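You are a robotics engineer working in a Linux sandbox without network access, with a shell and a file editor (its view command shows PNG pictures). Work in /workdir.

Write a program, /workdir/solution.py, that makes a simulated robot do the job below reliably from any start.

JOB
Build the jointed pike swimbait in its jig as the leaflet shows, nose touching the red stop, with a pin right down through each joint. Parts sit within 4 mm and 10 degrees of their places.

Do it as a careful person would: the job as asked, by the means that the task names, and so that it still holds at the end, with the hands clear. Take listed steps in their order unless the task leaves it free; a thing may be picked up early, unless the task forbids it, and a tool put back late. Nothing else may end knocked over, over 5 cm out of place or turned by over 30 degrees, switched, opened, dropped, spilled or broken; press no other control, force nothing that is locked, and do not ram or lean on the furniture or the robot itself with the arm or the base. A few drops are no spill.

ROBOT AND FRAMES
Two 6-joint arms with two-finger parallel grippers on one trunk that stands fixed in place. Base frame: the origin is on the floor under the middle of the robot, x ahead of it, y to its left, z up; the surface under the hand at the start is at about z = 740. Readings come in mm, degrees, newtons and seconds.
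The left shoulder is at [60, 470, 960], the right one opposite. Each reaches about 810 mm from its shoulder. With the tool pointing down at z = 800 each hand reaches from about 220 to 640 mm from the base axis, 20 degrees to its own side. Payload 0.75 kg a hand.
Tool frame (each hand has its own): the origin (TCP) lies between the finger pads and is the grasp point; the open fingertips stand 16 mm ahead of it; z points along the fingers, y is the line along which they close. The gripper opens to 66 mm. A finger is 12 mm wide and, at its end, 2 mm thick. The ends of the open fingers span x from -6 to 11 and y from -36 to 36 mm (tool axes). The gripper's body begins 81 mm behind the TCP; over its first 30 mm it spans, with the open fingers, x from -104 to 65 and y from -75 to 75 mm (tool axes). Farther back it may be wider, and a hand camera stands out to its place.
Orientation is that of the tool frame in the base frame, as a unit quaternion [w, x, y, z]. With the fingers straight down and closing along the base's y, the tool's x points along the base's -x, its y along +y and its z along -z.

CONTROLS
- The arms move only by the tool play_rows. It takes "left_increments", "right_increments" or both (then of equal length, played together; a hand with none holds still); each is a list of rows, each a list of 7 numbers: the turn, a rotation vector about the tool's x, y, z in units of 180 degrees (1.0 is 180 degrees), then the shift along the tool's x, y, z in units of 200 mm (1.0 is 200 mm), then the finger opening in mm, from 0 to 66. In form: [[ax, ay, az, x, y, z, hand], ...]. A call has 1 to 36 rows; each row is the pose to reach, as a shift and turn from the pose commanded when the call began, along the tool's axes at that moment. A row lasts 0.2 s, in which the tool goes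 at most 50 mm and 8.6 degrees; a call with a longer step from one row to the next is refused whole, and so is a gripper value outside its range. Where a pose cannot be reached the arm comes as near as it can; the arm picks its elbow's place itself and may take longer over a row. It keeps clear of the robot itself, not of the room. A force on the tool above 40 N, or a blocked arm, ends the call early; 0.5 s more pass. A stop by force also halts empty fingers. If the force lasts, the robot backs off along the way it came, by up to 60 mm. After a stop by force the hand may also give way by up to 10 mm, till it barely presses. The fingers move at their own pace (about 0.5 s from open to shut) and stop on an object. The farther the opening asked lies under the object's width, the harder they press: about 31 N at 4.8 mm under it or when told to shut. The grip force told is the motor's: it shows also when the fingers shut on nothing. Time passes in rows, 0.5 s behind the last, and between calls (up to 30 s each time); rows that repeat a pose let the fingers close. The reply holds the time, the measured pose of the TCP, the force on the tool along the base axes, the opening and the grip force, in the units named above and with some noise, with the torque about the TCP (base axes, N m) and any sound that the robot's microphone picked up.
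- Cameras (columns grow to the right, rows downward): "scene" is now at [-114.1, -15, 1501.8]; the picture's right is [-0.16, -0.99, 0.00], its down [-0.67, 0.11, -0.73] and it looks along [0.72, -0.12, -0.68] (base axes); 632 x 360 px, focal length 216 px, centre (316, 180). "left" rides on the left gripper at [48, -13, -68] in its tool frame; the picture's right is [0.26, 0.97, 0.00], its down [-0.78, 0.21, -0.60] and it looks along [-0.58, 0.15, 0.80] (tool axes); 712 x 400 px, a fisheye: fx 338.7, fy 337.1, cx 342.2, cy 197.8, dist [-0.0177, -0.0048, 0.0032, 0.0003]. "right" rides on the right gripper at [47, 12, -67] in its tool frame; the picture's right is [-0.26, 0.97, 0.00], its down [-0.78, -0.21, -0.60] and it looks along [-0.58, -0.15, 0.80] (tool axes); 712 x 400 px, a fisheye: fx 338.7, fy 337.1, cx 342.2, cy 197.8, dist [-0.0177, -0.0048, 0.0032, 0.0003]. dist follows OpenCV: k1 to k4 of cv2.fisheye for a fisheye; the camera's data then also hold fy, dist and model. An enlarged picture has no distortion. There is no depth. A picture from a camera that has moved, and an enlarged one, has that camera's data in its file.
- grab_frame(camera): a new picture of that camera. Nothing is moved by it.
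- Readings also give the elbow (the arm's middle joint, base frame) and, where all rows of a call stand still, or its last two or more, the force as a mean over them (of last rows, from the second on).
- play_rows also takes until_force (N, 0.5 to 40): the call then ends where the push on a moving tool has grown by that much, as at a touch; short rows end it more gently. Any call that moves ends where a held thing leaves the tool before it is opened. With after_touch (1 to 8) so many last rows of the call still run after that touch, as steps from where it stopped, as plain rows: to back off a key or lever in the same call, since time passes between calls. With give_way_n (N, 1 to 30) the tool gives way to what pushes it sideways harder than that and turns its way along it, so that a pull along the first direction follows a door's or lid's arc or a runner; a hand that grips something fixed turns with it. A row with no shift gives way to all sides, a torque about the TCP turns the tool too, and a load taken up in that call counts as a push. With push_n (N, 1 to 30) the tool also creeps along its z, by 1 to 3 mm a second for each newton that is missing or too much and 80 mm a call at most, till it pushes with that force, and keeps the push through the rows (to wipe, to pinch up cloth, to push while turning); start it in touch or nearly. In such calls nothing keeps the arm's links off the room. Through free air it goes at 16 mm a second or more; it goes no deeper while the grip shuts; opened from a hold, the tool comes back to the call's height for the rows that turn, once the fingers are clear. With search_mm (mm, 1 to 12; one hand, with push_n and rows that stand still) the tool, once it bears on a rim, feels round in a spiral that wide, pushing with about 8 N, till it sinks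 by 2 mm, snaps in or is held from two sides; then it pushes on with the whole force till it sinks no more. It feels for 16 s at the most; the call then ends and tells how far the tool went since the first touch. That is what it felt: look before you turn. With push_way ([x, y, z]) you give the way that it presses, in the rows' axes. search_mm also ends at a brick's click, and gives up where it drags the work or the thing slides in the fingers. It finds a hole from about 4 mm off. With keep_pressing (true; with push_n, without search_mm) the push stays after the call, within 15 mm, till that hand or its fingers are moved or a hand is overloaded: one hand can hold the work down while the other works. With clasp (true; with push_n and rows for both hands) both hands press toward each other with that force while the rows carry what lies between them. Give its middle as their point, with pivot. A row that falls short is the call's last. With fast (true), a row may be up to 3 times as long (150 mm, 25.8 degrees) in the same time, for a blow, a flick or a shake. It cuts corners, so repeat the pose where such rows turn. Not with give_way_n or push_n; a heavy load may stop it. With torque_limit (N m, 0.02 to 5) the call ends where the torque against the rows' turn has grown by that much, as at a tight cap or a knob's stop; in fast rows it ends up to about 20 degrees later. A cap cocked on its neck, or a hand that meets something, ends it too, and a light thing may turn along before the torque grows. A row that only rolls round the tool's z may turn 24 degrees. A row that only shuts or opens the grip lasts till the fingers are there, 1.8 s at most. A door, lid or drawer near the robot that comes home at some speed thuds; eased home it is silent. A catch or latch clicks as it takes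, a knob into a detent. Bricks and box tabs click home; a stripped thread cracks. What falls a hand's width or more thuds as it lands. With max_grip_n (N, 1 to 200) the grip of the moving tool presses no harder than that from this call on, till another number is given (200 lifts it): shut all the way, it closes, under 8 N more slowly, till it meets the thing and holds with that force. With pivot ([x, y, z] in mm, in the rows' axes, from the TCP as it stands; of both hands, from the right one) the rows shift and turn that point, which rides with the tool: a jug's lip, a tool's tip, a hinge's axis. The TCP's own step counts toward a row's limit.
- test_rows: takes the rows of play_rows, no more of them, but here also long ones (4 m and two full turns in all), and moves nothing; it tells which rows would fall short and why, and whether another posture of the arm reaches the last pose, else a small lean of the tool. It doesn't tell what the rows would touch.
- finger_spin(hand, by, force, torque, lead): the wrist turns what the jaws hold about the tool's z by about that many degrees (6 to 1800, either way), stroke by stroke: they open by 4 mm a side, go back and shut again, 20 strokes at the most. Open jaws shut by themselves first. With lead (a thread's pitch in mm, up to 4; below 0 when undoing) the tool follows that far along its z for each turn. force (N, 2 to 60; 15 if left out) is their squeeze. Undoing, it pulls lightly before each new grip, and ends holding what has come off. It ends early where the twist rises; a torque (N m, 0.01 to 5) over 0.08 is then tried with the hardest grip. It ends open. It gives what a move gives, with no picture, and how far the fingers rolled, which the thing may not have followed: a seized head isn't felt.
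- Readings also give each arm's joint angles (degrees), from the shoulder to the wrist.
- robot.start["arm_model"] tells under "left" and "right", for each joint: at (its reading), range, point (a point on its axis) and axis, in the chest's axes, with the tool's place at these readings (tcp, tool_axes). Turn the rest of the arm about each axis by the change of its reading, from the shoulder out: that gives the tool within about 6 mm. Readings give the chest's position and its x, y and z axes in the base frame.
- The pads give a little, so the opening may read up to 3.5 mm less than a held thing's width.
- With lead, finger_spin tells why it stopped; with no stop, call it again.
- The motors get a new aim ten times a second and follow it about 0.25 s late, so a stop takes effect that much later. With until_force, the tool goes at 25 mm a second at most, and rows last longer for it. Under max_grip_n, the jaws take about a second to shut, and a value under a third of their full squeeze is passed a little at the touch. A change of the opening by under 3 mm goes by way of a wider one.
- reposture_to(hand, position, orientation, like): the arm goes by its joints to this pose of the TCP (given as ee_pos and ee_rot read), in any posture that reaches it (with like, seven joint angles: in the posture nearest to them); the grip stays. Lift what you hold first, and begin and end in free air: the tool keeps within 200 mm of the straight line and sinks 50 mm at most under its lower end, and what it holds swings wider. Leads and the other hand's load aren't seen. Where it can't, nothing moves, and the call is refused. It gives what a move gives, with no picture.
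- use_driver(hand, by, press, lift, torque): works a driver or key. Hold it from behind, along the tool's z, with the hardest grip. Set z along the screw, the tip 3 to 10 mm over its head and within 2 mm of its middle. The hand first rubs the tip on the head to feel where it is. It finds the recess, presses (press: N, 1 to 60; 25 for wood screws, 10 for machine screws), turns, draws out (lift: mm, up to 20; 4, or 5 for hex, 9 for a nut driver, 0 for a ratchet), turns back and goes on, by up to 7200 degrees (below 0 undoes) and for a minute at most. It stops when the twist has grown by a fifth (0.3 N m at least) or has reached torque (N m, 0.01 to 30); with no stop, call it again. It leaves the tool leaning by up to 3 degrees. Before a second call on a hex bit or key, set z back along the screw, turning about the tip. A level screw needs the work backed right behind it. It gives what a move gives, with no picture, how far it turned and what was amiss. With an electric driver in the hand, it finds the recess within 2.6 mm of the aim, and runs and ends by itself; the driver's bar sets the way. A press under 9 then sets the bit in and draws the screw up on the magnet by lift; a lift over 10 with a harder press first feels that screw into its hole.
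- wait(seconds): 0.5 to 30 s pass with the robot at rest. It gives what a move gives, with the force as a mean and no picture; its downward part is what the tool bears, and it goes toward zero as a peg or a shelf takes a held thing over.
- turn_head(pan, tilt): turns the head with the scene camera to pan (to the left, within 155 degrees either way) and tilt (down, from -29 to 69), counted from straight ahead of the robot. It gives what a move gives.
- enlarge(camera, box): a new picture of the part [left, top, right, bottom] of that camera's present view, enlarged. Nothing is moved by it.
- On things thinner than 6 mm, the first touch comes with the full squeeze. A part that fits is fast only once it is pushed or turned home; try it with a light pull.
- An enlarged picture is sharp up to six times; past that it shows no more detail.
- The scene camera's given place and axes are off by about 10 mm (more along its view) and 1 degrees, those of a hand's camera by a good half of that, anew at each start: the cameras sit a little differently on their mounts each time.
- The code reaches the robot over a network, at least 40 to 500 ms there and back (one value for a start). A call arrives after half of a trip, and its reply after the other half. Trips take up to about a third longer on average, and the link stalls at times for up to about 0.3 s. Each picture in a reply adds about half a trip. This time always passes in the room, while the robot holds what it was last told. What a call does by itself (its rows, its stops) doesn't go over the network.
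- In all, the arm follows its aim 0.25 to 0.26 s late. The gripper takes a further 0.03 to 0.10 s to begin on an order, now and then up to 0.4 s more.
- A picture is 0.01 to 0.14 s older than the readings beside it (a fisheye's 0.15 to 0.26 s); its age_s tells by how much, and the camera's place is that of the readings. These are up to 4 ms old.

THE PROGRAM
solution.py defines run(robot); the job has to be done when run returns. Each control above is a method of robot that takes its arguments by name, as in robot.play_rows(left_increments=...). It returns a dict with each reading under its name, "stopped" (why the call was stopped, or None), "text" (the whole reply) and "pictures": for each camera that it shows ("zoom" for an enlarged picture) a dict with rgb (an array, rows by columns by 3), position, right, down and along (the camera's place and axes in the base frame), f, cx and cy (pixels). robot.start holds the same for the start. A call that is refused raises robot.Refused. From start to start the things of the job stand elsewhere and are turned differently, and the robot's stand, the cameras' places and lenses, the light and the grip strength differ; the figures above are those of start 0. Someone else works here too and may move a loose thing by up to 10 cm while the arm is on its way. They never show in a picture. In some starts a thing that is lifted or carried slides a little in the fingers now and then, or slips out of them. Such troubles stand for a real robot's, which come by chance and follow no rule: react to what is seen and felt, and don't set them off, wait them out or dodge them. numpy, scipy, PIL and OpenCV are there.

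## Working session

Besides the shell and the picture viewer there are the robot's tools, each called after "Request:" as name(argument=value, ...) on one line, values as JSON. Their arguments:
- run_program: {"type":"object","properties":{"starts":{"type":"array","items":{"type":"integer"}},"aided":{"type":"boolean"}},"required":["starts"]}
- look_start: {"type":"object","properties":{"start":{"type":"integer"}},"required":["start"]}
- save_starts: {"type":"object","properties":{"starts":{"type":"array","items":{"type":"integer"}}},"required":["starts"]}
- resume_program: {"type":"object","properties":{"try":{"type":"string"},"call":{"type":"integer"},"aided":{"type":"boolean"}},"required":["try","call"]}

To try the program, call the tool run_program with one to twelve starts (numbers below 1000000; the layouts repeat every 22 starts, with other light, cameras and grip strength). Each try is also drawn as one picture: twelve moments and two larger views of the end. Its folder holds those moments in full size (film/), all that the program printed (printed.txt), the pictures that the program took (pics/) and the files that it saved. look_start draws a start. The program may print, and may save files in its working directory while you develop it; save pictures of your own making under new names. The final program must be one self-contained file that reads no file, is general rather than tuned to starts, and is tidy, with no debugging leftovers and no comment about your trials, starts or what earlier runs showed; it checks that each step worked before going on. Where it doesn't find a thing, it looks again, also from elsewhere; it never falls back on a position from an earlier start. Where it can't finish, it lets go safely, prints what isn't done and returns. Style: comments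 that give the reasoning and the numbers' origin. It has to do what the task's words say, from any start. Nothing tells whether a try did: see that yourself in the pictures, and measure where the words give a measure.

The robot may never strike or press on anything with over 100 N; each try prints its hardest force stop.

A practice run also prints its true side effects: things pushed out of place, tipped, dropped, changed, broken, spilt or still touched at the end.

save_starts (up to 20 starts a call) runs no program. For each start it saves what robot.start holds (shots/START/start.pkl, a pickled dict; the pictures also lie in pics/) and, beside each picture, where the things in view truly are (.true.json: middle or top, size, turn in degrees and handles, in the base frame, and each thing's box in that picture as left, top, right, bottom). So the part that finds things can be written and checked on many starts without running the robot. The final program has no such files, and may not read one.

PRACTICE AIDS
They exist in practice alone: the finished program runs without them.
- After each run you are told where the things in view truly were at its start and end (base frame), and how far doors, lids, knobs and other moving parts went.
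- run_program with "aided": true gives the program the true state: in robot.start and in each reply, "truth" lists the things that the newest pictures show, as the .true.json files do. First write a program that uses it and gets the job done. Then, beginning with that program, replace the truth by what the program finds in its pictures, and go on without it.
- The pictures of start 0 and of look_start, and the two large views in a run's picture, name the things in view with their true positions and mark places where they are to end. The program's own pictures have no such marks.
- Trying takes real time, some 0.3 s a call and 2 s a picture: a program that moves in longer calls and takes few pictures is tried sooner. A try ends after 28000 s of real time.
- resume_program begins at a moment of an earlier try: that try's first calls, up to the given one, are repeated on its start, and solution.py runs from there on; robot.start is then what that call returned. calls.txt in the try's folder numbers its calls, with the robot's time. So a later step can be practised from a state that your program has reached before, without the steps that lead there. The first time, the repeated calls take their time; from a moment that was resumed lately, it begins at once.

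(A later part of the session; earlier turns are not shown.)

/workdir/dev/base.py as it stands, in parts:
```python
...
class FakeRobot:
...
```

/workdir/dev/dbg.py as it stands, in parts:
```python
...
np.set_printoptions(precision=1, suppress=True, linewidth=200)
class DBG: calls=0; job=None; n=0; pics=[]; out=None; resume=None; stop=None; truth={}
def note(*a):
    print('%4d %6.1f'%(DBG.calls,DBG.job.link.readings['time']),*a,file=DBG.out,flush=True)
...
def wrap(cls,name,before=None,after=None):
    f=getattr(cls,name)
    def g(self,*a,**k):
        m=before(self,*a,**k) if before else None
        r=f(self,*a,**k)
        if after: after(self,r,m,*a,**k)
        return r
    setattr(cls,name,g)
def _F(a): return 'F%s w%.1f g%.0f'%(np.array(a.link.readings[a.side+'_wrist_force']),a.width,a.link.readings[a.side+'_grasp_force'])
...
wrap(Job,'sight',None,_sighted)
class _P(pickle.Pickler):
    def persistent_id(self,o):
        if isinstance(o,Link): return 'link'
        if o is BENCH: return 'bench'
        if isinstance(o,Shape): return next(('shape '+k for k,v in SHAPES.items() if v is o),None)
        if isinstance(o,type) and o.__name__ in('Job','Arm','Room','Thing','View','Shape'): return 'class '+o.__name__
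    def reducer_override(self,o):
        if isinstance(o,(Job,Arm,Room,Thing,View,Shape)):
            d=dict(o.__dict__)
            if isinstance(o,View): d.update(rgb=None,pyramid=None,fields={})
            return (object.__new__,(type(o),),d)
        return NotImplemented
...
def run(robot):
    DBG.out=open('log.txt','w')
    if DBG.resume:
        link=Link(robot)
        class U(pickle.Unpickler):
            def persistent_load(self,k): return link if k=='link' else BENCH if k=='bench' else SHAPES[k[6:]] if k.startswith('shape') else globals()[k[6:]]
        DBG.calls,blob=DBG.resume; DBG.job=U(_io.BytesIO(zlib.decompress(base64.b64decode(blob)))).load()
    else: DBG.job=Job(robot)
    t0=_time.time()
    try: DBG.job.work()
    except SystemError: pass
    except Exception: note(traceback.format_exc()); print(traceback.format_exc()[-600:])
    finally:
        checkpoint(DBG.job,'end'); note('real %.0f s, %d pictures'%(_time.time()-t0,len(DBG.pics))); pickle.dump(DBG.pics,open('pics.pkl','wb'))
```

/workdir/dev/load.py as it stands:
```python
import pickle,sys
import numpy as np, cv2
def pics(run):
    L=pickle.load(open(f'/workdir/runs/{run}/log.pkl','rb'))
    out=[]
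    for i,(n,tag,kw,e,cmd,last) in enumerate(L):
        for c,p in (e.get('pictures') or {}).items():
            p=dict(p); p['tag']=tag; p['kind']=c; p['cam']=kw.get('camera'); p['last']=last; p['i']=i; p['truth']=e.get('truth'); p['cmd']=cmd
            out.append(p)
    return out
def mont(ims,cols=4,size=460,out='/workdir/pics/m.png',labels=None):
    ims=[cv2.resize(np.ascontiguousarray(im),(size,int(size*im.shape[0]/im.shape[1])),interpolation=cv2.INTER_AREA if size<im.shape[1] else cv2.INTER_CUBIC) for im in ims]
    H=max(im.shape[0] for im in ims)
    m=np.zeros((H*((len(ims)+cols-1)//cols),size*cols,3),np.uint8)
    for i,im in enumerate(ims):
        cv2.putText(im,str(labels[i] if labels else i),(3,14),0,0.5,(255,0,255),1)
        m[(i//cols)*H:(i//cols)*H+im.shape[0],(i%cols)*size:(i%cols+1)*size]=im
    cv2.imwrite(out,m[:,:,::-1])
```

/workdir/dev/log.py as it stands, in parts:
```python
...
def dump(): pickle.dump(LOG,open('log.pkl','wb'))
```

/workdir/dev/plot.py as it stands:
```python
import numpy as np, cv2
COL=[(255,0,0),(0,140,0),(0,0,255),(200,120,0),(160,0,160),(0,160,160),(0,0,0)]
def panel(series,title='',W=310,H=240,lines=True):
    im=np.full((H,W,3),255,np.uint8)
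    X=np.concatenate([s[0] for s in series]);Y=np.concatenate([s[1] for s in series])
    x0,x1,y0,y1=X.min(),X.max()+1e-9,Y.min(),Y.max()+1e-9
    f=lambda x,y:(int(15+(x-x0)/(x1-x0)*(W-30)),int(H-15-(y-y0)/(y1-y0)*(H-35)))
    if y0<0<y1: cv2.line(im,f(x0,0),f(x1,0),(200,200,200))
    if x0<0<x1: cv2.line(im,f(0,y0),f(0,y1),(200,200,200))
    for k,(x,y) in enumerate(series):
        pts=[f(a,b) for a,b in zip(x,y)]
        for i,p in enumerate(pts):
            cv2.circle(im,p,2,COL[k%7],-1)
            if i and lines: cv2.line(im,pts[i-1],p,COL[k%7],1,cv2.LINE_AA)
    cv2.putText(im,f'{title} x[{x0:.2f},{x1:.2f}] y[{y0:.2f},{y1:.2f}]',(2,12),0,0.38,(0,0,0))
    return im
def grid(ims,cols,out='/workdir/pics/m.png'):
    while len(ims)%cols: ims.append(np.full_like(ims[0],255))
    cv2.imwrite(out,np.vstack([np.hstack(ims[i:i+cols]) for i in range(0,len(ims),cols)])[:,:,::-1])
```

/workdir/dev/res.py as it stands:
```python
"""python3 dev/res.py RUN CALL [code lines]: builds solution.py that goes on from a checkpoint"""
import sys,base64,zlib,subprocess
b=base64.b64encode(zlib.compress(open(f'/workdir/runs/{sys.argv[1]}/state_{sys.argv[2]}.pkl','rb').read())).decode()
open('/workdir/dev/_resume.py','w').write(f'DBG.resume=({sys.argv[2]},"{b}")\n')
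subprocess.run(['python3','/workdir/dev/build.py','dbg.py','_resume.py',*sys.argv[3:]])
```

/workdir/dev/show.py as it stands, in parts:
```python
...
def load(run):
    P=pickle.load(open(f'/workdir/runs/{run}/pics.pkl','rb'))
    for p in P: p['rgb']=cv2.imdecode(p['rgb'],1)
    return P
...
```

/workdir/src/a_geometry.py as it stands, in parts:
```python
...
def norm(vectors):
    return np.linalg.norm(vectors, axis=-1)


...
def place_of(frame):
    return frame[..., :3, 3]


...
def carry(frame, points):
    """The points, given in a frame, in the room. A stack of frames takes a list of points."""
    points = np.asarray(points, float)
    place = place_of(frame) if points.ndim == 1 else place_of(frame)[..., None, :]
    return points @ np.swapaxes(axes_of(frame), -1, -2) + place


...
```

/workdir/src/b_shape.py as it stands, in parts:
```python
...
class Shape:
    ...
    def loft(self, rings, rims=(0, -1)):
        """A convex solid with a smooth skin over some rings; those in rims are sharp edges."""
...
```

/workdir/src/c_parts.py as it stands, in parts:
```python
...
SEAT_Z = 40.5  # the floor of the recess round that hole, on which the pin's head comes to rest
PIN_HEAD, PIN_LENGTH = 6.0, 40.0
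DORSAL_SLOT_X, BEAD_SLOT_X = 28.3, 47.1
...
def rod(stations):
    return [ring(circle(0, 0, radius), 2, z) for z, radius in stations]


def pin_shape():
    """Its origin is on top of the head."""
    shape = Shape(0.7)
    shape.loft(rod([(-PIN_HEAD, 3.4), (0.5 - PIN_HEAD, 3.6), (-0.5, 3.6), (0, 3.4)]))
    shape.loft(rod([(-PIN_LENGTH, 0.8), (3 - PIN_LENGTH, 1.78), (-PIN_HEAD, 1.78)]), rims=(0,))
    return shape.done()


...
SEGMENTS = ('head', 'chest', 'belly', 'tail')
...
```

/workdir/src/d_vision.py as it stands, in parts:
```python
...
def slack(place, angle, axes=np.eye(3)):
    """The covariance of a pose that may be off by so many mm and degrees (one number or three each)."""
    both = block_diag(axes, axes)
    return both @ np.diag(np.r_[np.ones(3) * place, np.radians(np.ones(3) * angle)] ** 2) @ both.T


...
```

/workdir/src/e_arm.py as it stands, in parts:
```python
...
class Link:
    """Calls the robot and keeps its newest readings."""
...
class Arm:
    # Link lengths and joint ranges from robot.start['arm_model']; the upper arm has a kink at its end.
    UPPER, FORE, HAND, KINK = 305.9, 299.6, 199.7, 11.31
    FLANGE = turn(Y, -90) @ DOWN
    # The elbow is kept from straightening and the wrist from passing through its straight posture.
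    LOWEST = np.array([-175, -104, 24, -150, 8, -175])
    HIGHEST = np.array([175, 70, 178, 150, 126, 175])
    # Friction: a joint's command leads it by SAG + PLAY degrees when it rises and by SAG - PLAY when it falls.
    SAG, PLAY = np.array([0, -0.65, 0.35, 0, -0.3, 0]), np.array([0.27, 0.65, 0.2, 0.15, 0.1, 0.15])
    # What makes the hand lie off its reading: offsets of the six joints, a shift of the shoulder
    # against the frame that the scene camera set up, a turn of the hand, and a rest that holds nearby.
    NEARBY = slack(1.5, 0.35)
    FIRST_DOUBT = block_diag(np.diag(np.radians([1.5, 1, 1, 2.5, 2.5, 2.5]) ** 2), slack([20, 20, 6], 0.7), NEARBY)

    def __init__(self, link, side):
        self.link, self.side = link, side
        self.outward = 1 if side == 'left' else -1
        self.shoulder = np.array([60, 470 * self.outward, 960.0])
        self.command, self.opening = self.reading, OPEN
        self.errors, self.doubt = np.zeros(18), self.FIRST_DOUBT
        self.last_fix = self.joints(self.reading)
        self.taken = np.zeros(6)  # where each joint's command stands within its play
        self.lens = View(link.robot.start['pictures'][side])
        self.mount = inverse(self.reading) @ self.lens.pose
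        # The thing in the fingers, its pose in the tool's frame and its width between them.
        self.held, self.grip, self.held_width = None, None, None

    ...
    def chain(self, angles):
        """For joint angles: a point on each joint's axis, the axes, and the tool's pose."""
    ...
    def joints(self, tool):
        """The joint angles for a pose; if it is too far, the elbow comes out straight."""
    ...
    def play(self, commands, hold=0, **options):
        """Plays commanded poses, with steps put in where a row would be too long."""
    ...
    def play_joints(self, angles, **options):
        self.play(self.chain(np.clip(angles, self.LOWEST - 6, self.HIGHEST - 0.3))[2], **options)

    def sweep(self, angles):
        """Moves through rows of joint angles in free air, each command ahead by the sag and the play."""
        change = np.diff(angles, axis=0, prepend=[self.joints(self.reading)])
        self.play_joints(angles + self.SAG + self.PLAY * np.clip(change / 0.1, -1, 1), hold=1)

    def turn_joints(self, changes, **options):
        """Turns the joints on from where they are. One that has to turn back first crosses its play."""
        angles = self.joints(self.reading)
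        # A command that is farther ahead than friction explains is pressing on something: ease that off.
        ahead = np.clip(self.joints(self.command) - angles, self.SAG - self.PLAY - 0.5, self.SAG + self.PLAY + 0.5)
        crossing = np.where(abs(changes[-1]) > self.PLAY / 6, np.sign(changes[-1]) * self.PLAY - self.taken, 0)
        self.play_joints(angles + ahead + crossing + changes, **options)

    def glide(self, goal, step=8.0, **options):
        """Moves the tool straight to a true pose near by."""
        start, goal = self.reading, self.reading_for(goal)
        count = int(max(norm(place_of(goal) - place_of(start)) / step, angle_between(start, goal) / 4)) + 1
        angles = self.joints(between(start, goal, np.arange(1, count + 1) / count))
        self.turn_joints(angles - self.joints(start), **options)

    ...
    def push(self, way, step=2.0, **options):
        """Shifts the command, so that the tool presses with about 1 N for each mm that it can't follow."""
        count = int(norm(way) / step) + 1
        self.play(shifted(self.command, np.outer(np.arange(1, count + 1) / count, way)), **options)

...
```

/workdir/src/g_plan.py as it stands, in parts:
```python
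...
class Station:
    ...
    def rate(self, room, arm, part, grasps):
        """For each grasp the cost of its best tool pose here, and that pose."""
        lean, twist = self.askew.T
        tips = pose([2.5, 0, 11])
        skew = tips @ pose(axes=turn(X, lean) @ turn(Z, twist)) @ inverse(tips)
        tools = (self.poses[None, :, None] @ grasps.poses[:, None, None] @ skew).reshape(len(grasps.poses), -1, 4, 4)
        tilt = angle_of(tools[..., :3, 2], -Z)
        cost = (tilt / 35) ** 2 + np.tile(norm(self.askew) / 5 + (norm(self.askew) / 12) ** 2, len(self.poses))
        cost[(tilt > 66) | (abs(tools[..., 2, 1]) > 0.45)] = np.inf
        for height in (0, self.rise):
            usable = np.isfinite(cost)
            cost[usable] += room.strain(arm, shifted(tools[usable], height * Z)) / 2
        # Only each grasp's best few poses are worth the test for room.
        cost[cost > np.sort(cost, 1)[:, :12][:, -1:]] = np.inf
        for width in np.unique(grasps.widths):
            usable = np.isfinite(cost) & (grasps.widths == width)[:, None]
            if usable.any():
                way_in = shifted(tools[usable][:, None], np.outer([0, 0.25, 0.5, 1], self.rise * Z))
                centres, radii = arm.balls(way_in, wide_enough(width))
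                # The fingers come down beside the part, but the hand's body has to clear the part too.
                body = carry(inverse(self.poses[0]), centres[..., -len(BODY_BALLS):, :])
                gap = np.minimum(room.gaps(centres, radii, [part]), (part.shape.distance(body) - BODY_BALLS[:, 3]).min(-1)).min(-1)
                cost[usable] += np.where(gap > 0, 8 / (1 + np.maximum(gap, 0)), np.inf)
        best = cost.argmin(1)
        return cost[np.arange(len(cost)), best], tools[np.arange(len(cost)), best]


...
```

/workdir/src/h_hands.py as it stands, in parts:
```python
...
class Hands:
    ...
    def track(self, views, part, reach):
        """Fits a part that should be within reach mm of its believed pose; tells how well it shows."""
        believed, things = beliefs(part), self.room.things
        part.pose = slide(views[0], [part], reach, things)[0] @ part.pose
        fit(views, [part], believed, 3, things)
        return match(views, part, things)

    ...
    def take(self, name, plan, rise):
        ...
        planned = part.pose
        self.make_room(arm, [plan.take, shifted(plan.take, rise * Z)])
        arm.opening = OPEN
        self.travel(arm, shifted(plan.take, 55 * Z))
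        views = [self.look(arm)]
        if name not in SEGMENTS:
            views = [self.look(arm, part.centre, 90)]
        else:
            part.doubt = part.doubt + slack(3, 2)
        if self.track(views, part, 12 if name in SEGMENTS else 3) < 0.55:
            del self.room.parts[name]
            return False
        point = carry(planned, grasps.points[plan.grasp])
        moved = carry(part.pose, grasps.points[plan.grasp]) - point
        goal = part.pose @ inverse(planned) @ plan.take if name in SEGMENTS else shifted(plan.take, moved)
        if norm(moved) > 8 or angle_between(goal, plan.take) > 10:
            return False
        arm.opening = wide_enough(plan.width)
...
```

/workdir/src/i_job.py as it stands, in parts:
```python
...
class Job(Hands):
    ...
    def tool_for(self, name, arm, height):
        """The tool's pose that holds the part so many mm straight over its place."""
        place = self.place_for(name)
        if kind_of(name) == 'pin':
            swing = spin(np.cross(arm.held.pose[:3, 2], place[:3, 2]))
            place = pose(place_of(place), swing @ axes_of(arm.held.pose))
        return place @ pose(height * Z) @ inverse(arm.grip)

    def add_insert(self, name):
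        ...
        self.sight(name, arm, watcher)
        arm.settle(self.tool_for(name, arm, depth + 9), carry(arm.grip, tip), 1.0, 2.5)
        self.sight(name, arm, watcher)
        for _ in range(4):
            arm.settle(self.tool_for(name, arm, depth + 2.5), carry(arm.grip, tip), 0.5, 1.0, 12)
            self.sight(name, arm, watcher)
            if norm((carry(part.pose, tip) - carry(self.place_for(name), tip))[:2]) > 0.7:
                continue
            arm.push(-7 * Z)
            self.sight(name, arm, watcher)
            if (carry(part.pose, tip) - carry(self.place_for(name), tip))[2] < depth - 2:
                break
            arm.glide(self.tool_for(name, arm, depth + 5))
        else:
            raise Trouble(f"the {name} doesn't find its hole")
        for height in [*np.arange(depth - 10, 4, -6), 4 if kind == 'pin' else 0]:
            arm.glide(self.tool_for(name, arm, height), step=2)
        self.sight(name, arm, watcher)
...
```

View /workdir/pics/m.png

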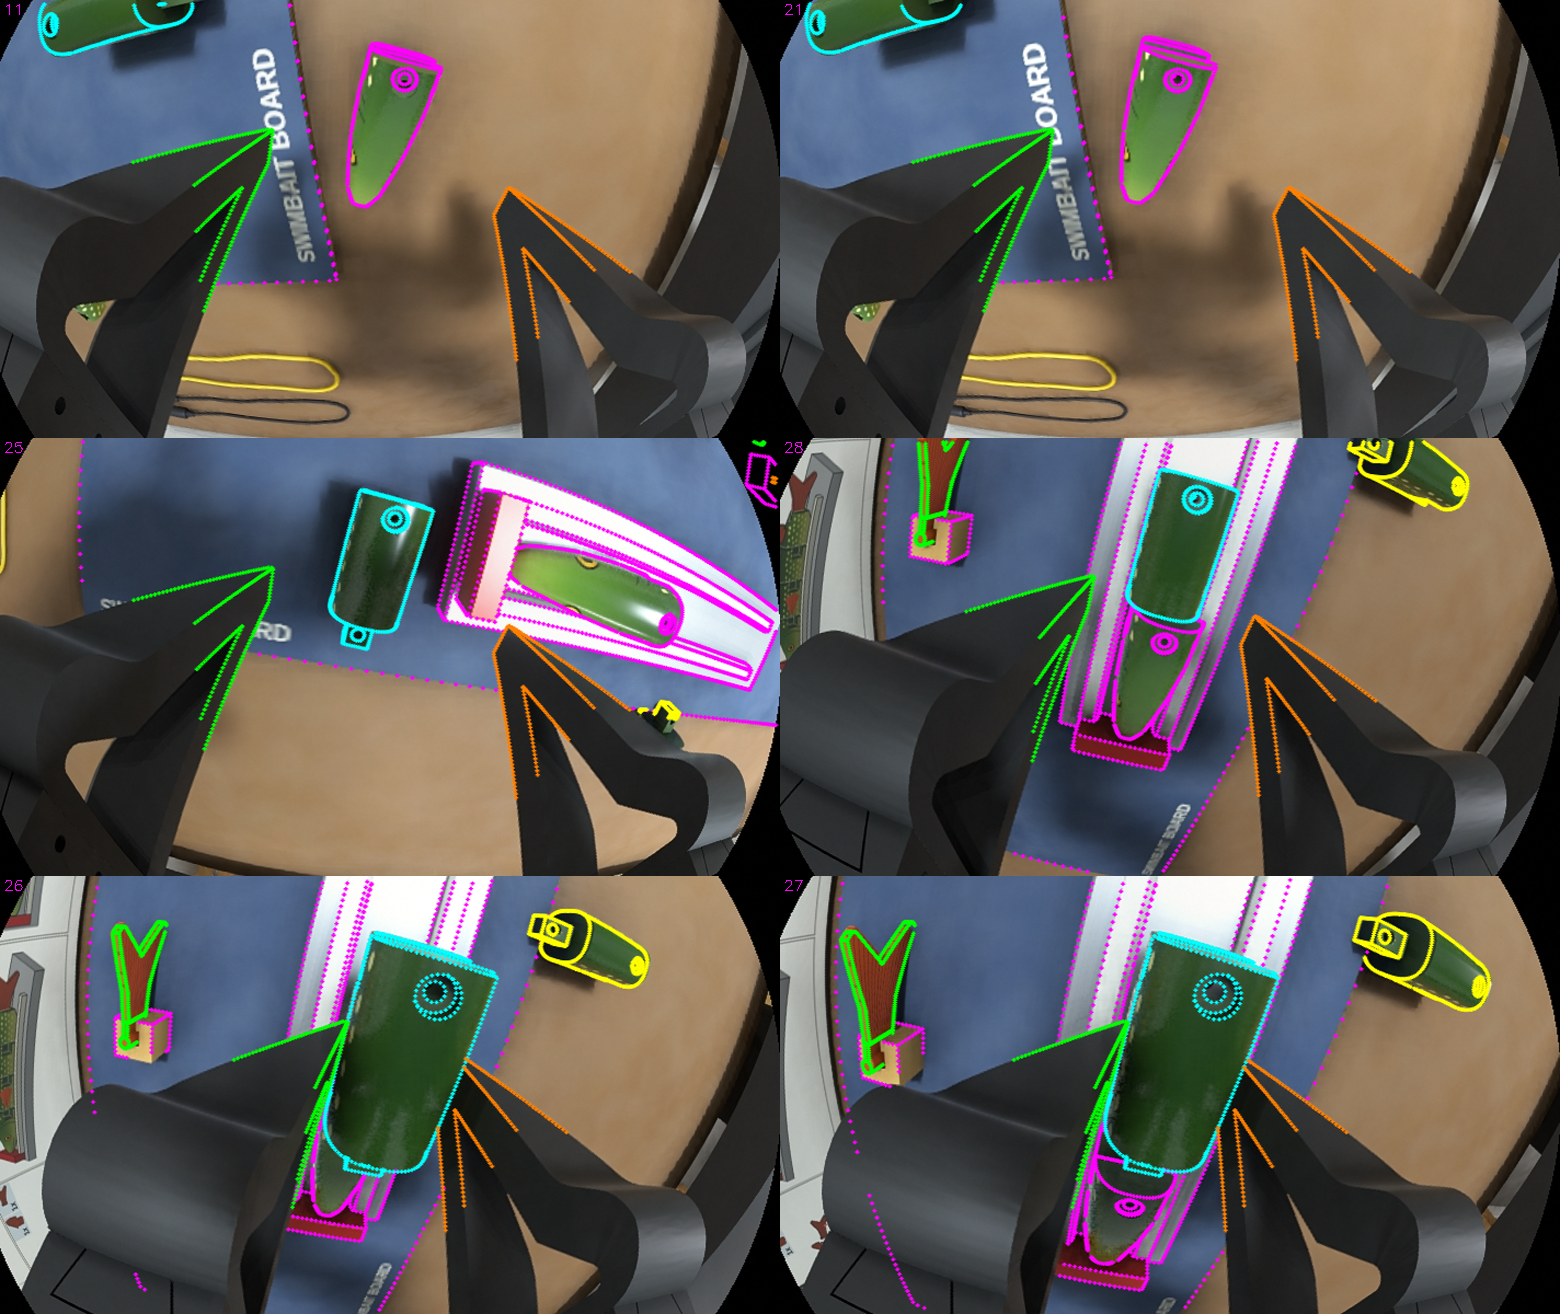

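```bash
cd /workdir && python3 - <<'EOF'
import re
def sub(f,a,b,n=1):
    s=open(f).read(); assert s.count(a)>=1,(f,a); open(f,'w').write(s.replace(a,b) if n==0 else s.replace(a,b,n))
sub('src/c_parts.py','PIN_HEAD, PIN_LENGTH = 6.0, 40.0','PIN_HEAD, PIN_LENGTH = 6.0, 42.0')
sub('src/c_parts.py',"""    shape.loft(rod([(-PIN_LENGTH, 0.8), (3 - PIN_LENGTH, 1.78), (-PIN_HEAD, 1.78)]), rims=(0,))
""","""    shape.loft(rod([(6 - PIN_LENGTH, 1.75), (-PIN_HEAD, 1.75)]), rims=())
    shape.loft(rod([(-PIN_LENGTH, 0.4), (3.2 - PIN_LENGTH, 1.9), (6 - PIN_LENGTH, 1.75)]), rims=(0,))  # the barbed point
""")
sub('src/e_arm.py',"""    # Friction: a joint's command leads it by SAG + PLAY degrees when it rises and by SAG - PLAY when it falls.
    SAG, PLAY = np.array([0, -0.65, 0.35, 0, -0.3, 0]), np.array([0.27, 0.65, 0.2, 0.15, 0.1, 0.15])
""","""    # Friction, measured by turning each joint to and fro: a joint stops PLAY degrees short of its
    # command. The arm's weight adds SAG degrees for each degree that the shoulder leans forward.
    PLAY, SAG = np.array([0.28, 0.79, 0.45, 0.17, 0.12, 0.26]), np.array([0, -0.015, 0.005, 0, -0.007, 0])
""")
sub('src/e_arm.py',"""        self.taken = np.zeros(6)  # where each joint's command stands within its play
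""","""        # In free air a joint's command leads it by bias + taken, where taken lies within the play.
        self.bias, self.taken = np.zeros(6), np.zeros(6)
""")
sub('src/e_arm.py',"""        self.play_joints(angles + self.SAG + self.PLAY * np.clip(change / 0.1, -1, 1), hold=1)
""","""        self.play_joints(angles + self.SAG * angles[:, 1:2] + self.PLAY * np.clip(change / 0.1, -1, 1), hold=1)
        self.bias = self.joints(self.command) - self.joints(self.reading) - self.taken
""")
sub('src/e_arm.py',"""        ahead = np.clip(self.joints(self.command) - angles, self.SAG - self.PLAY - 0.5, self.SAG + self.PLAY + 0.5)
""","""        free = self.bias + self.taken
        ahead = np.clip(self.joints(self.command) - angles, free - 1, free + 1)
""")
sub('src/h_hands.py',"if self.track(views, part, 12 if name in SEGMENTS else 3) < 0.55:","if self.track(views, part, 12 if name in SEGMENTS else 3) < 0.45:")
sub('src/h_hands.py',"part.doubt = part.doubt + slack(3, 2)","part.doubt = part.doubt + slack([3, 3, 1], [1, 1, 3])")
sub('src/i_job.py',"""            arm.push(-7 * Z)
""","""            arm.glide(self.tool_for(name, arm, depth - 5), step=1.5)
""")
sub('src/g_plan.py',"np.tile(norm(self.askew) / 5 + (norm(self.askew) / 12) ** 2, len(self.poses))","np.tile(norm(self.askew) / 4 + (norm(self.askew) / 8) ** 2, len(self.poses))")
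sub('dev/dbg.py',"class _P(pickle.Pickler):","""DBG.moves=[]
def _played(s,r,m,*a,**k):
    R=s.link.readings; DBG.moves.append(dict(call=DBG.calls,side=s.side,c0=m[0],r0=m[1],c=s.joints(s.command),r=s.joints(s.reading),taken=s.taken,bias=s.bias,tool=s.tool,F=R[s.side+'_wrist_force'],M=R[s.side+'_torque']))
wrap(Arm,'play',lambda s,*a,**k:(s.joints(s.command),s.joints(s.reading)),_played)
wrap(Arm,'nudge',lambda s,sh,p,*a,**k:carry(s.tool,p),lambda s,r,m,sh,p,*a,**k:DBG.verbose and note('      nudge',sh,'got',carry(s.tool,p)-m,_F(s)))
class _P(pickle.Pickler):""")
sub('dev/dbg.py',"stop=None;","stop=None; verbose=False;")
sub('dev/dbg.py',"pickle.dump(DBG.pics,open('pics.pkl','wb'))","pickle.dump(DBG.pics,open('pics.pkl','wb')); pickle.dump(DBG.moves,open('moves.pkl','wb'))")
sub('dev/dbg.py',"    t0=_time.time()\n","    for a in DBG.job.arms: a.__dict__.setdefault('bias',np.zeros(6))\n    t0=_time.time()\n")
EOF
cat > dev/sub.py <<'EOF'
def sub(f,a,b):
    f='/workdir/'+f; s=open(f).read(); assert s.count(a)==1,(f,s.count(a),a); open(f,'w').write(s.replace(a,b))
def between(f,a,z,b):
    """replaces from the start of a up to (not including) z"""
    f='/workdir/'+f; s=open(f).read(); assert s.count(a)==1,(f,s.count(a),a); i=s.index(a); j=s.index(z,i+len(a)) if z else len(s); open(f,'w').write(s[:i]+b+s[j:])
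EOF
python3 dev/res.py 016_start0 91 "DBG.verbose=True"
```

```text
1754 lines
```

Request:
resume_program(try="016_start0", call=91, aided=true)

```text
start 0: the program ran to its end; ended at 290 s after 80 calls; force stops 0; side effects: pk pin0 is still touched; picture: runs/018_start0/film.png
truly, at the start (base frame, mm): pike head middle [379.0, 300.0, 761.0], turned -109.0 degrees; pike chest segment middle [467.0, 223.0, 773.0], turned -5.0 degrees; pike belly segment middle [389.0, 1.0, 762.0], turned -178.0 degrees; pike tail segment middle [585.0, 369.0, 772.0], turned 75.0 degrees; hinge pin middle [559.0, -139.0, 772.0], turned -90.0 degrees; hinge pin middle [559.0, -209.0, 772.0], turned -90.0 degrees; tail fin middle [600.0, 72.0, 774.0], turned -90.0 degrees; dorsal fin middle [600.0, -22.0, 779.0], turned -90.0 degrees; swimbait jig middle [485.0, 47.0, 771.0], turned -90.0 degrees; swimbait board middle [530.0, 50.0, 756.0], turned -90.0 degrees; black lead middle [521.0, -415.0, 742.0]
truly, at the end (base frame, mm): pike head middle [483.0, 132.0, 790.0], turned -89.0 degrees; pike chest segment middle [487.0, 76.0, 791.0], turned -90.0 degrees; pike belly segment middle [389.0, 1.0, 762.0], turned -178.0 degrees; pike tail segment middle [585.0, 369.0, 772.0], turned 75.0 degrees; hinge pin middle [461.0, 79.0, 828.0], turned 4.0 degrees; hinge pin middle [559.0, -174.0, 772.0], turned -90.0 degrees; hinge pin middle [559.0, -209.0, 772.0], turned -90.0 degrees; tail fin middle [600.0, 72.0, 774.0], turned -90.0 degrees; dorsal fin middle [600.0, -22.0, 779.0], turned -90.0 degrees; swimbait jig middle [485.0, 48.0, 771.0], turned -90.0 degrees; swimbait board middle [530.0, 50.0, 756.0], turned -90.0 degrees; swimbait leaflet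 middle [762.0, 103.0, 873.0], turned -90.0 degrees; yellow lead middle [520.0, 515.0, 742.0]
Traceback (most recent call last):
  File "solution.py", line 1744, in run
    try: DBG.job.work()
         ~~~~~~~~~~~~^^
  File "solution.py", line 1649, in work
    self.step(name)
    ~~~~~~~~~^^^^^^
  File "solution.py", line 1690, in g
    r=f(self,*a,**k)
  File "solution.py", line 1642, in step
    self.add_insert(name)
    ~~~~~~~~~~~~~~~^^^^^^
  File "solution.py", line 1620, in add_insert
    raise Trouble(f"the {name} doesn't find its hole")
<run_path>.Trouble: the pin 1 doesn't find its hole
```

```bash
cd /workdir; grep -v "align pic\|^ *[0-9]* *[0-9.]* track" runs/018_start0/log.txt | cut -c1-165 | head -75
```

```text
  91  169.8 === CHECKPOINT pin 1
  91  169.8 take pin 1 right grasp 3 tilt 45>45 to [68.5 -1.3 52.7] r[ 0.2  0.3 -0.2]
  92  173.8 travel r [316.1  68.2  86.1] r[-90.6 108.   37.5] miss [-2.4 -0.5  0.1] q [ 46.  41.  79. -56.  44.  89.] F[-2.9 -3.3  1.9] w66.2 g0
  95  176.4    glide r miss [-1.1 -1.7  0.9] F[-0.1  0.9  0.8] w22.9 g0 
  95  176.4 settle r True 1 miss [-1.1 -1.7  0.9] F[-0.1  0.9  0.8] w22.9 g0
  96  177.8    glide r miss [-0.   1.   0.3] F[-2.5 -2.7  2.1] w22.9 g0 
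  96  177.8 settle r True 1 miss [-0.   1.   0.3] F[-2.5 -2.7  2.1] w22.9 g0
  97  178.7    glide r miss [ 0.3 -0.3 -0.4] F[-0.2  0.9  1.4] w22.9 g0 
  97  178.7 settle r True 1 miss [ 0.3 -0.3 -0.4] F[-0.2  0.9  1.4] w22.9 g0
  98  180.1 fingers r F[-0.3 -0.1  4. ] w6.0 g31
  99  181.8    glide r miss [ 2.  -0.4 -1.3] F[ 0.6  0.6 -2.2] w6.0 g31  held [318.7  75.8  45. ] r[-2.2  0.1 -0.5]
 100  183.4    glide r miss [-0.   0.3  0.9] F[ 1.1  1.3 -2.7] w6.0 g31  held [316.7  76.4  85.2] r[-2.   0.2 -0.1]
 102  191.3 travel r [ 75.5  -2.6 112.2] r[-161.8   14.4   67.5] miss [0.5 3.2 3.7] q [ 48.  60.  37.  29.  45. -47.] F[-6.1 -7.4  0.2] w6.0 g31
 108  199.2 SIGHT pin 1 [4, 5] tip [ 0.3  4.4 64.9] axis [1.6 0.2] host [ 0.9 -1.5  0.7] r[-0.6  0.6 -0.2] ['0.00', '0.83']
 109  202.4    glide r miss [ 2.1  0.8 -2.2] F[0.5 0.6 1.5] w6.0 g32  held [70.9 -0.  89.4] r[-0.1  0.9 89.5]
 110  203.4       nudge [-0.4  1.7  1.7] got [0.3 2.8 3.4] F[-6.3 -7.3  0.2] w6.0 g31
 111  204.3       nudge [-0.5 -0.3 -0.6] got [-0.5 -0.2 -4.3] F[ 3.   4.9 -0.3] w6.0 g31
 112  205.3       nudge [-0.3 -0.2  2.5] got [-1.8 -0.5  1.1] F[ 0.5  1.6 -2.4] w6.0 g31
 113  206.3       nudge [0.7 0.1 1.6] got [0.4 0.3 3.7] F[ 0.5  0.2 -2.9] w6.0 g31
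 113  206.3 settle r True 5 miss [-0.1 -1.   1.7] F[ 0.5  0.2 -2.9] w6.0 g31
 115  206.3 SIGHT pin 1 [6, 7] tip [ 1.   0.4 51.7] axis [0.6 0. ] host [ 0.8 -1.5  0.8] r[-0.8  0.7 -0.2] ['0.54', '0.82']
 116  208.8    glide r miss [-3.1 -0.6  3.3] F[-5.9 -6.4  0.1] w6.0 g31  held [65.7 -1.3 88.3] r[ 0.3  2.  89.5]
 117  209.8       nudge [ 0.4 -2.9 -2.7] got [-0.1 -0.1 -0.5] F[4.2 5.4 5.7] w6.0 g31
 118  210.7       nudge [ 0.5 -2.9 -2.3] got [-0.2 -1.1 -0.2] F[4.5 5.7 6.3] w6.0 g31
 119  211.7       nudge [ 0.6 -2.  -2.1] got [ 0.4 -0.7 -0.1] F[2.8 5.4 6.3] w6.0 g31
 120  212.6       nudge [ 0.4 -1.5 -2.1] got [ 0.7 -2.2 -0.5] F[2.  2.7 7.4] w6.0 g31
 121  213.7       nudge [ 0.1  0.2 -1.7] got [-0.  -0.6 -0.2] F[-1.9 -0.5  8.4] w6.0 g30
 122  214.6       nudge [ 0.1  0.5 -1.5] got [ 1.3 -0.1 -0.2] F[4.  2.7 8.6] w6.0 g30
 123  215.6       nudge [-0.6  0.5 -1.3] got [ 0.4  0.2 -0.1] F[1.3 1.3 7.8] w6.0 g31
 124  216.6       nudge [-1.3  0.4 -1.2] got [-0.9 -0.7 -0.4] F[-4.1 -4.7  7.6] w6.0 g30
 125  217.6       nudge [-0.4  1.2 -0.6] got [ 2.7  1.3 -0.1] F[1.5 0.6 6.8] w6.0 g31
 126  218.5       nudge [-2.8  0.1 -0.5] got [-3.2 -1.  -1. ] F[2.  1.5 8.5] w6.0 g31
 127  219.5       nudge [-0.1  0.6  0. ] got [-0.3 -0.1 -0.2] F[-3.1 -3.4  5.9] w6.0 g31
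 127  219.5 settle r False 12 miss [ 1.2 -0.  -0.2] F[-3.1 -3.4  5.9] w6.0 g31
 129  219.5 SIGHT pin 1 [8, 9] tip [-8.4  0.7 36. ] axis [16.8 -2.4] host [ 0.9 -1.3  0.7] r[-1.1  0.7  0.4] ['0.70', '0.84']
 130  222.8    glide r miss [ 35.7 -28.5 -22.5] F[-2.7 -3.5  0.3] w6.0 g31  held [104.5 -27.6  62.4] r[-4.1  1.1 89.7]
 131  225.0    glide r miss [ 32.1 -28.6 -10.1] F[-2.6 -3.2  2.2] w6.0 g31  held [101.  -27.6  74.7] r[-3.2  1.6 89.5]
 132  227.0    glide r miss [ 29.1 -26.   -5.5] F[-0.7 -0.1  0.3] w6.0 g31  held [ 98.  -25.2  79.3] r[-1.5  1.4 90.3]
 133  229.0    glide r miss [ 32.4 -25.9 -21.6] F[ 1.6  2.7 -1. ] w6.0 g31  held [101.3 -25.   63.3] r[-2.7  0.9 89.5]
 134  231.0    glide r miss [ 35.5 -30.7 -13.8] F[-3.5 -3.6  1.6] w6.0 g31  held [104.2 -29.7  71. ] r[-4.2  1.4 90.2]
 135  233.1    glide r miss [ 30.9 -25.3  -9.3] F[-2.9 -3.9  2.2] w6.0 g31  held [ 99.8 -24.5  75.6] r[-2.   1.2 89.7]
 136  235.1    glide r miss [ 29.1 -26.3  -6.9] F[ 0.  -0.6  0.6] w6.0 g31  held [ 98.  -25.4  77.9] r[-1.7  1.6 90.2]
 137  236.8    glide r miss [ 31.1 -26.1  -9.4] F[-3.  -3.4  1.9] w6.0 g31  held [100.  -25.3  75.5] r[-2.   0.9 90.4]
 138  238.8    glide r miss [ 29.5 -25.8  -7.1] F[0.1 0.  0.2] w6.0 g31  held [ 98.4 -24.9  77.7] r[-1.7  1.7 89.7]
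 139  240.5    glide r miss [ 31.6 -25.6  -8.8] F[-3.4 -2.8  2.9] w6.0 g32  held [100.5 -24.7  76.1] r[-2.2  1.  90. ]
 140  242.5    glide r miss [ 29.3 -25.2  -5.8] F[-0.6  0.3  0.4] w6.0 g31  held [ 98.2 -24.3  79.1] r[-1.4  1.5 90.1]
 141  244.2    glide r miss [ 31.2 -25.7  -8.2] F[-2.3 -3.   2.1] w6.0 g31  held [100.1 -24.8  76.7] r[-2.1  1.3 89.8]
 141  244.2 settle r False 12 miss [ 32.1 -26.4  -8.2] F[-2.3 -3.   2.1] w6.0 g31
 143  244.2 SIGHT pin 1 [10, 11] tip [ 30.6 -26.1  32.4] axis [-2.5  2.4] host [ 0.2 -1.1  0.6] r[-1.3  0.8 -0.5] ['0.44', '0.76']
 144  247.3    glide r miss [ 24.  -21.9  -3.2] F[-2.8 -3.   2.6] w6.0 g31  held [ 92.3 -21.7  81.4] r[-1.7  1.4 90.6]
 145  249.1    glide r miss [ 25.  -21.3  -3.6] F[-4.3 -3.2  2. ] w6.0 g31  held [ 93.3 -21.   81.1] r[-2.   1.2 90.2]
 146  250.8    glide r miss [ 23.4 -21.5  -4.4] F[-0.8  0.5  2.4] w6.0 g31  held [ 91.7 -21.3  80.3] r[-1.4  1.7 90.5]
 147  252.4    glide r miss [ 28.3 -23.2 -15.7] F[1.3 2.8 0.9] w6.0 g31  held [ 96.4 -22.9  69. ] r[-3.6  1.5 89.7]
 148  254.1    glide r miss [ 27.7 -22.3  -5.3] F[ 0.4 -0.4  1.2] w6.0 g31  held [ 95.9 -22.   79.4] r[-2.8  1.  90.4]
 149  255.8    glide r miss [ 24.5 -21.2  -2.4] F[-2.2 -2.3  3.1] w6.0 g31  held [ 92.8 -21.   82.2] r[-1.6  1.6 90.1]
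 150  257.6    glide r miss [ 27.2 -22.9  -3.8] F[-2.2 -2.7  2.9] w6.0 g31  held [ 95.4 -22.6  80.8] r[-2.9  1.4 89.7]
 151  259.5    glide r miss [ 26.  -22.1 -14.8] F[-2.9 -3.1  1.1] w6.0 g31  held [ 94.3 -21.9  69.9] r[-2.6  1.5 90. ]
 152  261.2    glide r miss [ 28.6 -24.8  -5.1] F[-1.8 -3.6  2.7] w6.0 g31  held [ 96.7 -24.5  79.6] r[-3.8  1.4 90.1]
 153  263.3    glide r miss [ 24.4 -21.9 -10.1] F[-1.8 -2.5  1.7] w6.0 g31  held [ 92.7 -21.7  74.6] r[-2.   1.5 90.4]
 154  265.1    glide r miss [ 26.6 -22.3  -4.1] F[-2.5 -4.8  2.8] w6.0 g31  held [ 94.8 -22.   80.6] r[-2.6  1.2 90. ]
 155  266.9    glide r miss [ 23.7 -22.3  -3. ] F[-4.  -3.3  1.5] w6.0 g30  held [ 92.  -22.1  81.7] r[-1.7  1.7 90.3]
 155  266.9 settle r False 12 miss [ 24.2 -22.9  -3. ] F[-4.  -3.3  1.5] w6.0 g30
 157  266.9 SIGHT pin 1 [12, 13] tip [ 25.3 -22.1  36. ] axis [-0.4  2.4] host [-0.  -3.   0.4] r[-1.3  0.8  1.1] ['0.42', '0.75']
 158  270.0    glide r miss [ 24.5 -19.9  -1. ] F[-2.3 -2.9  2.7] w6.0 g31  held [ 92.5 -19.5  83.5] r[-1.8  1.7 90.3]
 159  271.6    glide r miss [ 25.5 -19.3  -7.6] F[-1.3 -2.3  1.2] w6.0 g31  held [ 93.4 -19.   76.9] r[-1.9  1.1 90.6]
 160  273.4    glide r miss [ 24.5 -22.2  -4.3] F[-2.  -3.7  1.8] w6.0 g31  held [ 92.4 -21.9  80.2] r[-2.4  1.5 90.3]
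 161  275.1    glide r miss [ 23.1 -22.3  -6.4] F[0.1 0.8 1. ] w6.0 g31  held [ 91.1 -21.9  78.1] r[-2.   1.6 90.8]
 162  276.9    glide r miss [ 24.1 -20.1  -0.5] F[-2.3 -2.4  2.7] w6.0 g31  held [ 92.  -19.8  84. ] r[-1.7  1.4 90.5]
 163  278.5    glide r miss [ 24.1 -21.8  -7.7] F[-3.6 -3.8  1.2] w6.0 g31  held [ 92.1 -21.4  76.8] r[-2.1  1.7 90.9]
 164  280.4    glide r miss [ 25.2 -19.8  -2.2] F[-2.  -3.3  2. ] w6.0 g31  held [ 93.1 -19.5  82.3] r[-2.   1.2 90.1]
 165  281.9    glide r miss [ 23.5 -21.3  -6.5] F[ 0.9 -0.1  2.1] w6.0 g31  held [ 91.5 -21.   78. ] r[-1.9  1.6 90.6]
 166  283.7    glide r miss [ 26.  -22.1  -3.9] F[-3.  -4.3  1.9] w6.0 g32  held [ 93.9 -21.8  80.7] r[-2.6  1.3 90.5]
 167  285.4    glide r miss [ 22.7 -20.7  -0.6] F[-3.4 -2.9  2.1] w6.0 g31  held [ 90.6 -20.4  83.9] r[-1.6  1.8 90.2]
 168  287.0    glide r miss [ 24.3 -20.5  -4.9] F[-2.8 -2.6  2. ] w6.0 g32  held [ 92.2 -20.3  79.6] r[-1.7  1.3 90.5]
 169  288.5    glide r miss [ 26.9 -24.5  -2.3] F[-1.7 -2.6  2.8] w6.0 g32  held [ 94.7 -24.1  82.2] r[-3.4  1.7 90.2]
```

```bash
cd /workdir && cat > dev/mv.py <<'EOF'
import pickle,sys,numpy as np
np.set_printoptions(precision=2,suppress=True,linewidth=220,sign=' ',floatmode='fixed')
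for m in pickle.load(open(f'/workdir/runs/{sys.argv[1]}/moves.pkl','rb')):
    if int(sys.argv[2])<=m['call']<=int(sys.argv[3]):
        print(m['call'],m['side'][0],'dc',m['c']-m['c0'],'dr',m['r']-m['r0'],'ah',m['c']-m['r']-m['bias'],np.round(m['F']).astype(int))
EOF
python3 dev/mv.py 018_start0 95 119
```

```text
95 r dc [-0.84  2.77  1.51 -3.42 -1.82  3.80] dr [-0.13  2.55  0.71 -3.02 -1.75  3.33] ah [-0.43  1.01  0.34 -0.57 -0.19  0.73] [ 0  1  1]
96 r dc [-0.14  2.75 -1.02 -2.73 -1.37  3.65] dr [-0.13  2.89 -0.31 -3.09 -1.22  4.05] ah [-0.45  0.86 -0.36 -0.21 -0.34  0.33] [-2 -3  2]
97 r dc [-0.01  0.57  1.03 -0.27 -0.48  0.46] dr [-0.01  0.52  0.37 -0.58 -0.64  0.77] ah [-0.45  0.91  0.30  0.10 -0.18  0.02] [ 0  1  1]
98 r dc [ 0.00  0.00  0.00  0.00  0.00  0.00] dr [-0.01  0.07 -0.05 -0.03 -0.12  0.07] ah [-0.43  0.84  0.36  0.13 -0.06 -0.05] [ 0  0  4]
99 r dc [ 0.00 -4.17 -0.98  3.01  1.77 -4.07] dr [-0.09 -2.52 -0.09  3.03  1.85 -3.76] ah [-0.35 -0.81 -0.54  0.11 -0.14 -0.36] [ 1  1 -2]
100 r dc [ 0.63 -4.12 -0.59  3.60  2.26 -5.33] dr [ 0.07 -4.13 -0.79  3.77  2.47 -5.69] ah [ 0.21 -0.80 -0.34 -0.07 -0.34  0.01] [ 1  1 -3]
101 l dc [ 55.03 -56.35  55.77   5.14   9.93 144.34] dr [ 55.54 -56.55  55.90   3.81   9.04 144.79] ah [-0.33 -0.93 -0.11  1.38  0.70 -0.59] [ 3  0  1]
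102 r dc [   2.25   20.49  -41.32   86.22    0.47 -136.22] dr [   2.17   19.49  -42.02   84.75    1.25 -134.99] ah [ 0.26  0.32  0.42  1.45 -1.08 -1.11] [-6 -7  0]
105 l dc [-75.42  38.69   4.57 104.81 -41.66  27.06] dr [-75.40  37.35   3.89 106.05 -41.06  26.42] ah [ 0.18  0.55  1.08 -1.25 -0.62  0.86] [-1  0  1]
109 r dc [ 0.48  1.22  1.76 -0.59 -1.12 -0.20] dr [ 0.25  0.90  1.88  0.05 -1.67 -0.65] ah [ 0.38  0.95 -0.24 -0.40  0.31  0.11] [ 0  1  2]
110 r dc [ 0.12 -0.02 -1.06  0.02 -0.13 -0.00] dr [ 0.17  0.37 -1.29 -0.41  0.50  0.09] ah [ 0.33  0.55 -0.01  0.03 -0.33  0.02] [-6 -7  0]
111 r dc [ 0.01 -0.01  0.07 -0.00  0.33  0.00] dr [-0.01  0.33  0.11  0.21 -0.19  0.00] ah [ 0.35  0.22 -0.05 -0.18  0.19  0.02] [ 3  5  0]
112 r dc [-0.03 -1.78 -0.01  0.01  0.28  0.00] dr [ 0.10 -0.33  0.31 -0.18  0.29 -0.09] ah [ 0.22 -1.23 -0.37  0.01  0.18  0.11] [ 0  2 -2]
113 r dc [-0.04 -0.09 -0.13  0.00  0.02  0.00] dr [ 0.02 -0.17 -0.35 -0.26  0.36  0.09] ah [ 0.17 -1.14 -0.16  0.28 -0.16  0.02] [ 0  0 -3]
116 r dc [-0.67  3.23 -0.80  1.30 -0.47 -0.58] dr [-0.04  1.69 -1.15  1.55 -0.52 -0.17] ah [-0.46  0.39  0.19  0.03 -0.11 -0.39] [-6 -6  0]
117 r dc [-0.20  0.00  1.18 -0.38  0.54  0.00] dr [-0.04 -0.15  0.46  0.43 -0.30 -0.59] ah [-0.62  0.54  0.91 -0.77  0.74  0.19] [ 4  5  6]
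118 r dc [-0.21 -0.02  0.27 -0.03  0.31  0.00] dr [-0.02 -0.09  0.10 -0.23  0.21  0.23] ah [-0.81  0.61  1.08 -0.58  0.85 -0.04] [ 4  6  6]
119 r dc [-0.15  0.04  0.18 -0.03  0.13  0.00] dr [-0.12  0.05 -0.09  0.20  0.21 -0.16] ah [-0.84  0.61  1.35 -0.80  0.77  0.12] [ 3  5  6]
```

```bash
cd /workdir && cat > dev/g4.py <<'EOF'
exec(open('/workdir/dev/base.py').read())
np.set_printoptions(precision=2,suppress=True,linewidth=220,sign=' ',floatmode='fixed')
link=Link(FakeRobot()); arms={s:Arm(link,s) for s in ('left','right')}
def jac(arm,q):
    p,a,T=arm.chain(q); return np.c_[np.cross(a,place_of(T)-p)/1000,a].T
def tau(g): return jac(arms[g['side']],g['r']).T@np.r_[g['F'],g['M']]
if __name__=='__main__':
  for s in (0,1,2):
    D=pickle.load(open(f'runs/017_start{s}/bands.pkl','rb'))
    T=np.array([tau(g) for g in D]).reshape(-1,6,6); A=np.array([g['c']-g['r'] for g in D]).reshape(-1,6,6)
    S=np.sign(np.array([g['c']-g['c0'] for g in D]).reshape(-1,6,6))
    T0=T-T.mean(1,keepdims=True); A0=A-A.mean(1,keepdims=True); S0=S-S.mean(1,keepdims=True)
    k=(T0*S0).sum((0,1))/(A0*S0).sum((0,1)); print('Nm/deg',k,'fric',(T0*S0).sum((0,1))/(S0*S0).sum((0,1)))
    print(' resid sd',(T0/k-A0).std((0,1)))
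    if s==0:
        for i in (1,5): print(np.c_[S[i],T[i]/k,A[i]])
        print('by posture'); print((T0/k-A0).std(1))
EOF
python3 dev/g4.py
```

```text
Nm/deg [-0.21 -0.64 -2.10 -0.12 -1.35 -0.16] fric [-0.06 -0.42 -0.90 -0.02 -0.14 -0.04]
 resid sd [ 1.72  0.89  0.33  1.24  0.58  0.31]
[[-1.00 -1.00  1.00  1.00  1.00  1.00 -1.53 -0.21  0.58 -0.43  0.64  0.38 -0.38 -0.92  0.41  0.35  0.20  0.35]
 [ 1.00  1.00 -1.00 -1.00 -1.00 -1.00  2.46  0.05 -0.61  0.88 -0.72 -0.51  0.52  0.66 -0.89 -0.11  0.05 -0.19]
 [ 0.00 -1.00 -1.00  1.00  1.00  1.00  0.59 -1.92 -0.26  0.43  0.08 -0.25  0.26 -1.10 -0.21  0.62 -0.31 -0.14]
 [-1.00  1.00  1.00 -1.00  1.00  1.00  0.37  0.88  0.37  0.27  0.25  0.26 -0.30  0.45  0.66  0.14 -0.08  0.47]
 [ 0.00 -1.00 -1.00  1.00 -1.00 -1.00 -0.77 -1.09  0.16 -1.52  0.42 -0.66 -0.31 -1.11  0.16  0.40 -0.27 -0.79]
 [ 1.00  1.00 -1.00  1.00  1.00  1.00  2.14 -0.57 -0.67  2.31 -0.60  0.38  0.34  0.33 -0.41  0.41  0.07  0.03]]
[[ 1.00  1.00  1.00  1.00  1.00  1.00  2.07  1.78  0.22  0.95  0.06  0.30  0.25 -0.39  1.49  0.33 -0.93  0.19]
 [-1.00 -1.00 -1.00 -1.00 -1.00 -1.00 -1.74 -0.59  0.40 -0.63  0.59 -0.17 -0.26 -1.94  0.59  0.34 -0.90 -0.92]
 [ 0.00  0.00  1.00  1.00  1.00  1.00 -0.85 -0.25  0.58  0.52  0.79  0.64 -0.23 -1.67  0.97  0.53 -0.66 -0.21]
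 [ 1.00  1.00 -1.00 -1.00  1.00 -1.00  1.50 -0.06 -0.63 -0.05 -0.81 -0.30  0.33  0.22 -0.52 -0.40 -0.11 -0.31]
 [ 0.00 -1.00  1.00  1.00 -1.00  1.00  1.86  1.22  0.20  0.60  0.10  0.18  0.28  0.04  0.67  0.21 -0.33  0.34]
 [-1.00 -1.00 -1.00  1.00 -1.00 -1.00  0.81 -2.57 -0.45  0.18 -0.24 -0.02 -0.25 -1.95  0.40  0.07 -1.22 -0.20]]
by posture
[[ 1.00  0.74  0.21  1.39  0.45  0.18]
 [ 1.11  0.63  0.21  1.22  0.57  0.22]
 [ 1.34  1.20  0.34  1.11  0.82  0.21]
 [ 1.73  0.80  0.30  0.46  0.72  0.38]
 [ 3.78  0.96  0.27  1.53  0.73  0.29]
 [ 1.21  0.99  0.40  0.51  0.75  0.37]
 [ 2.30  0.46  0.32  2.01  0.37  0.18]
 [ 0.86  0.75  0.16  1.10  0.36  0.37]
 [ 1.03  0.84  0.37  0.78  0.25  0.18]
 [ 0.59  1.00  0.48  0.71  0.72  0.24]
 [ 1.37  0.96  0.26  0.78  0.51  0.32]
 [ 2.03  0.99  0.38  1.41  0.54  0.46]
 [ 1.05  1.17  0.44  0.40  0.57  0.35]
 [ 1.99  0.67  0.32  2.24  0.48  0.38]]
Nm/deg [-0.24 -0.60 -2.28 -0.17 -1.02 -0.15] fric [-0.05 -0.39 -0.97 -0.03 -0.17 -0.03]
 resid sd [ 1.61  1.07  0.31  1.05  0.75  0.32]
Nm/deg [ 0.03 -0.58 -2.97 -0.02 -1.34 -0.14] fric [ 0.01 -0.40 -0.96 -0.00 -0.21 -0.03]
 resid sd [ 11.11   0.89   0.28   6.55   0.57   0.25]
```

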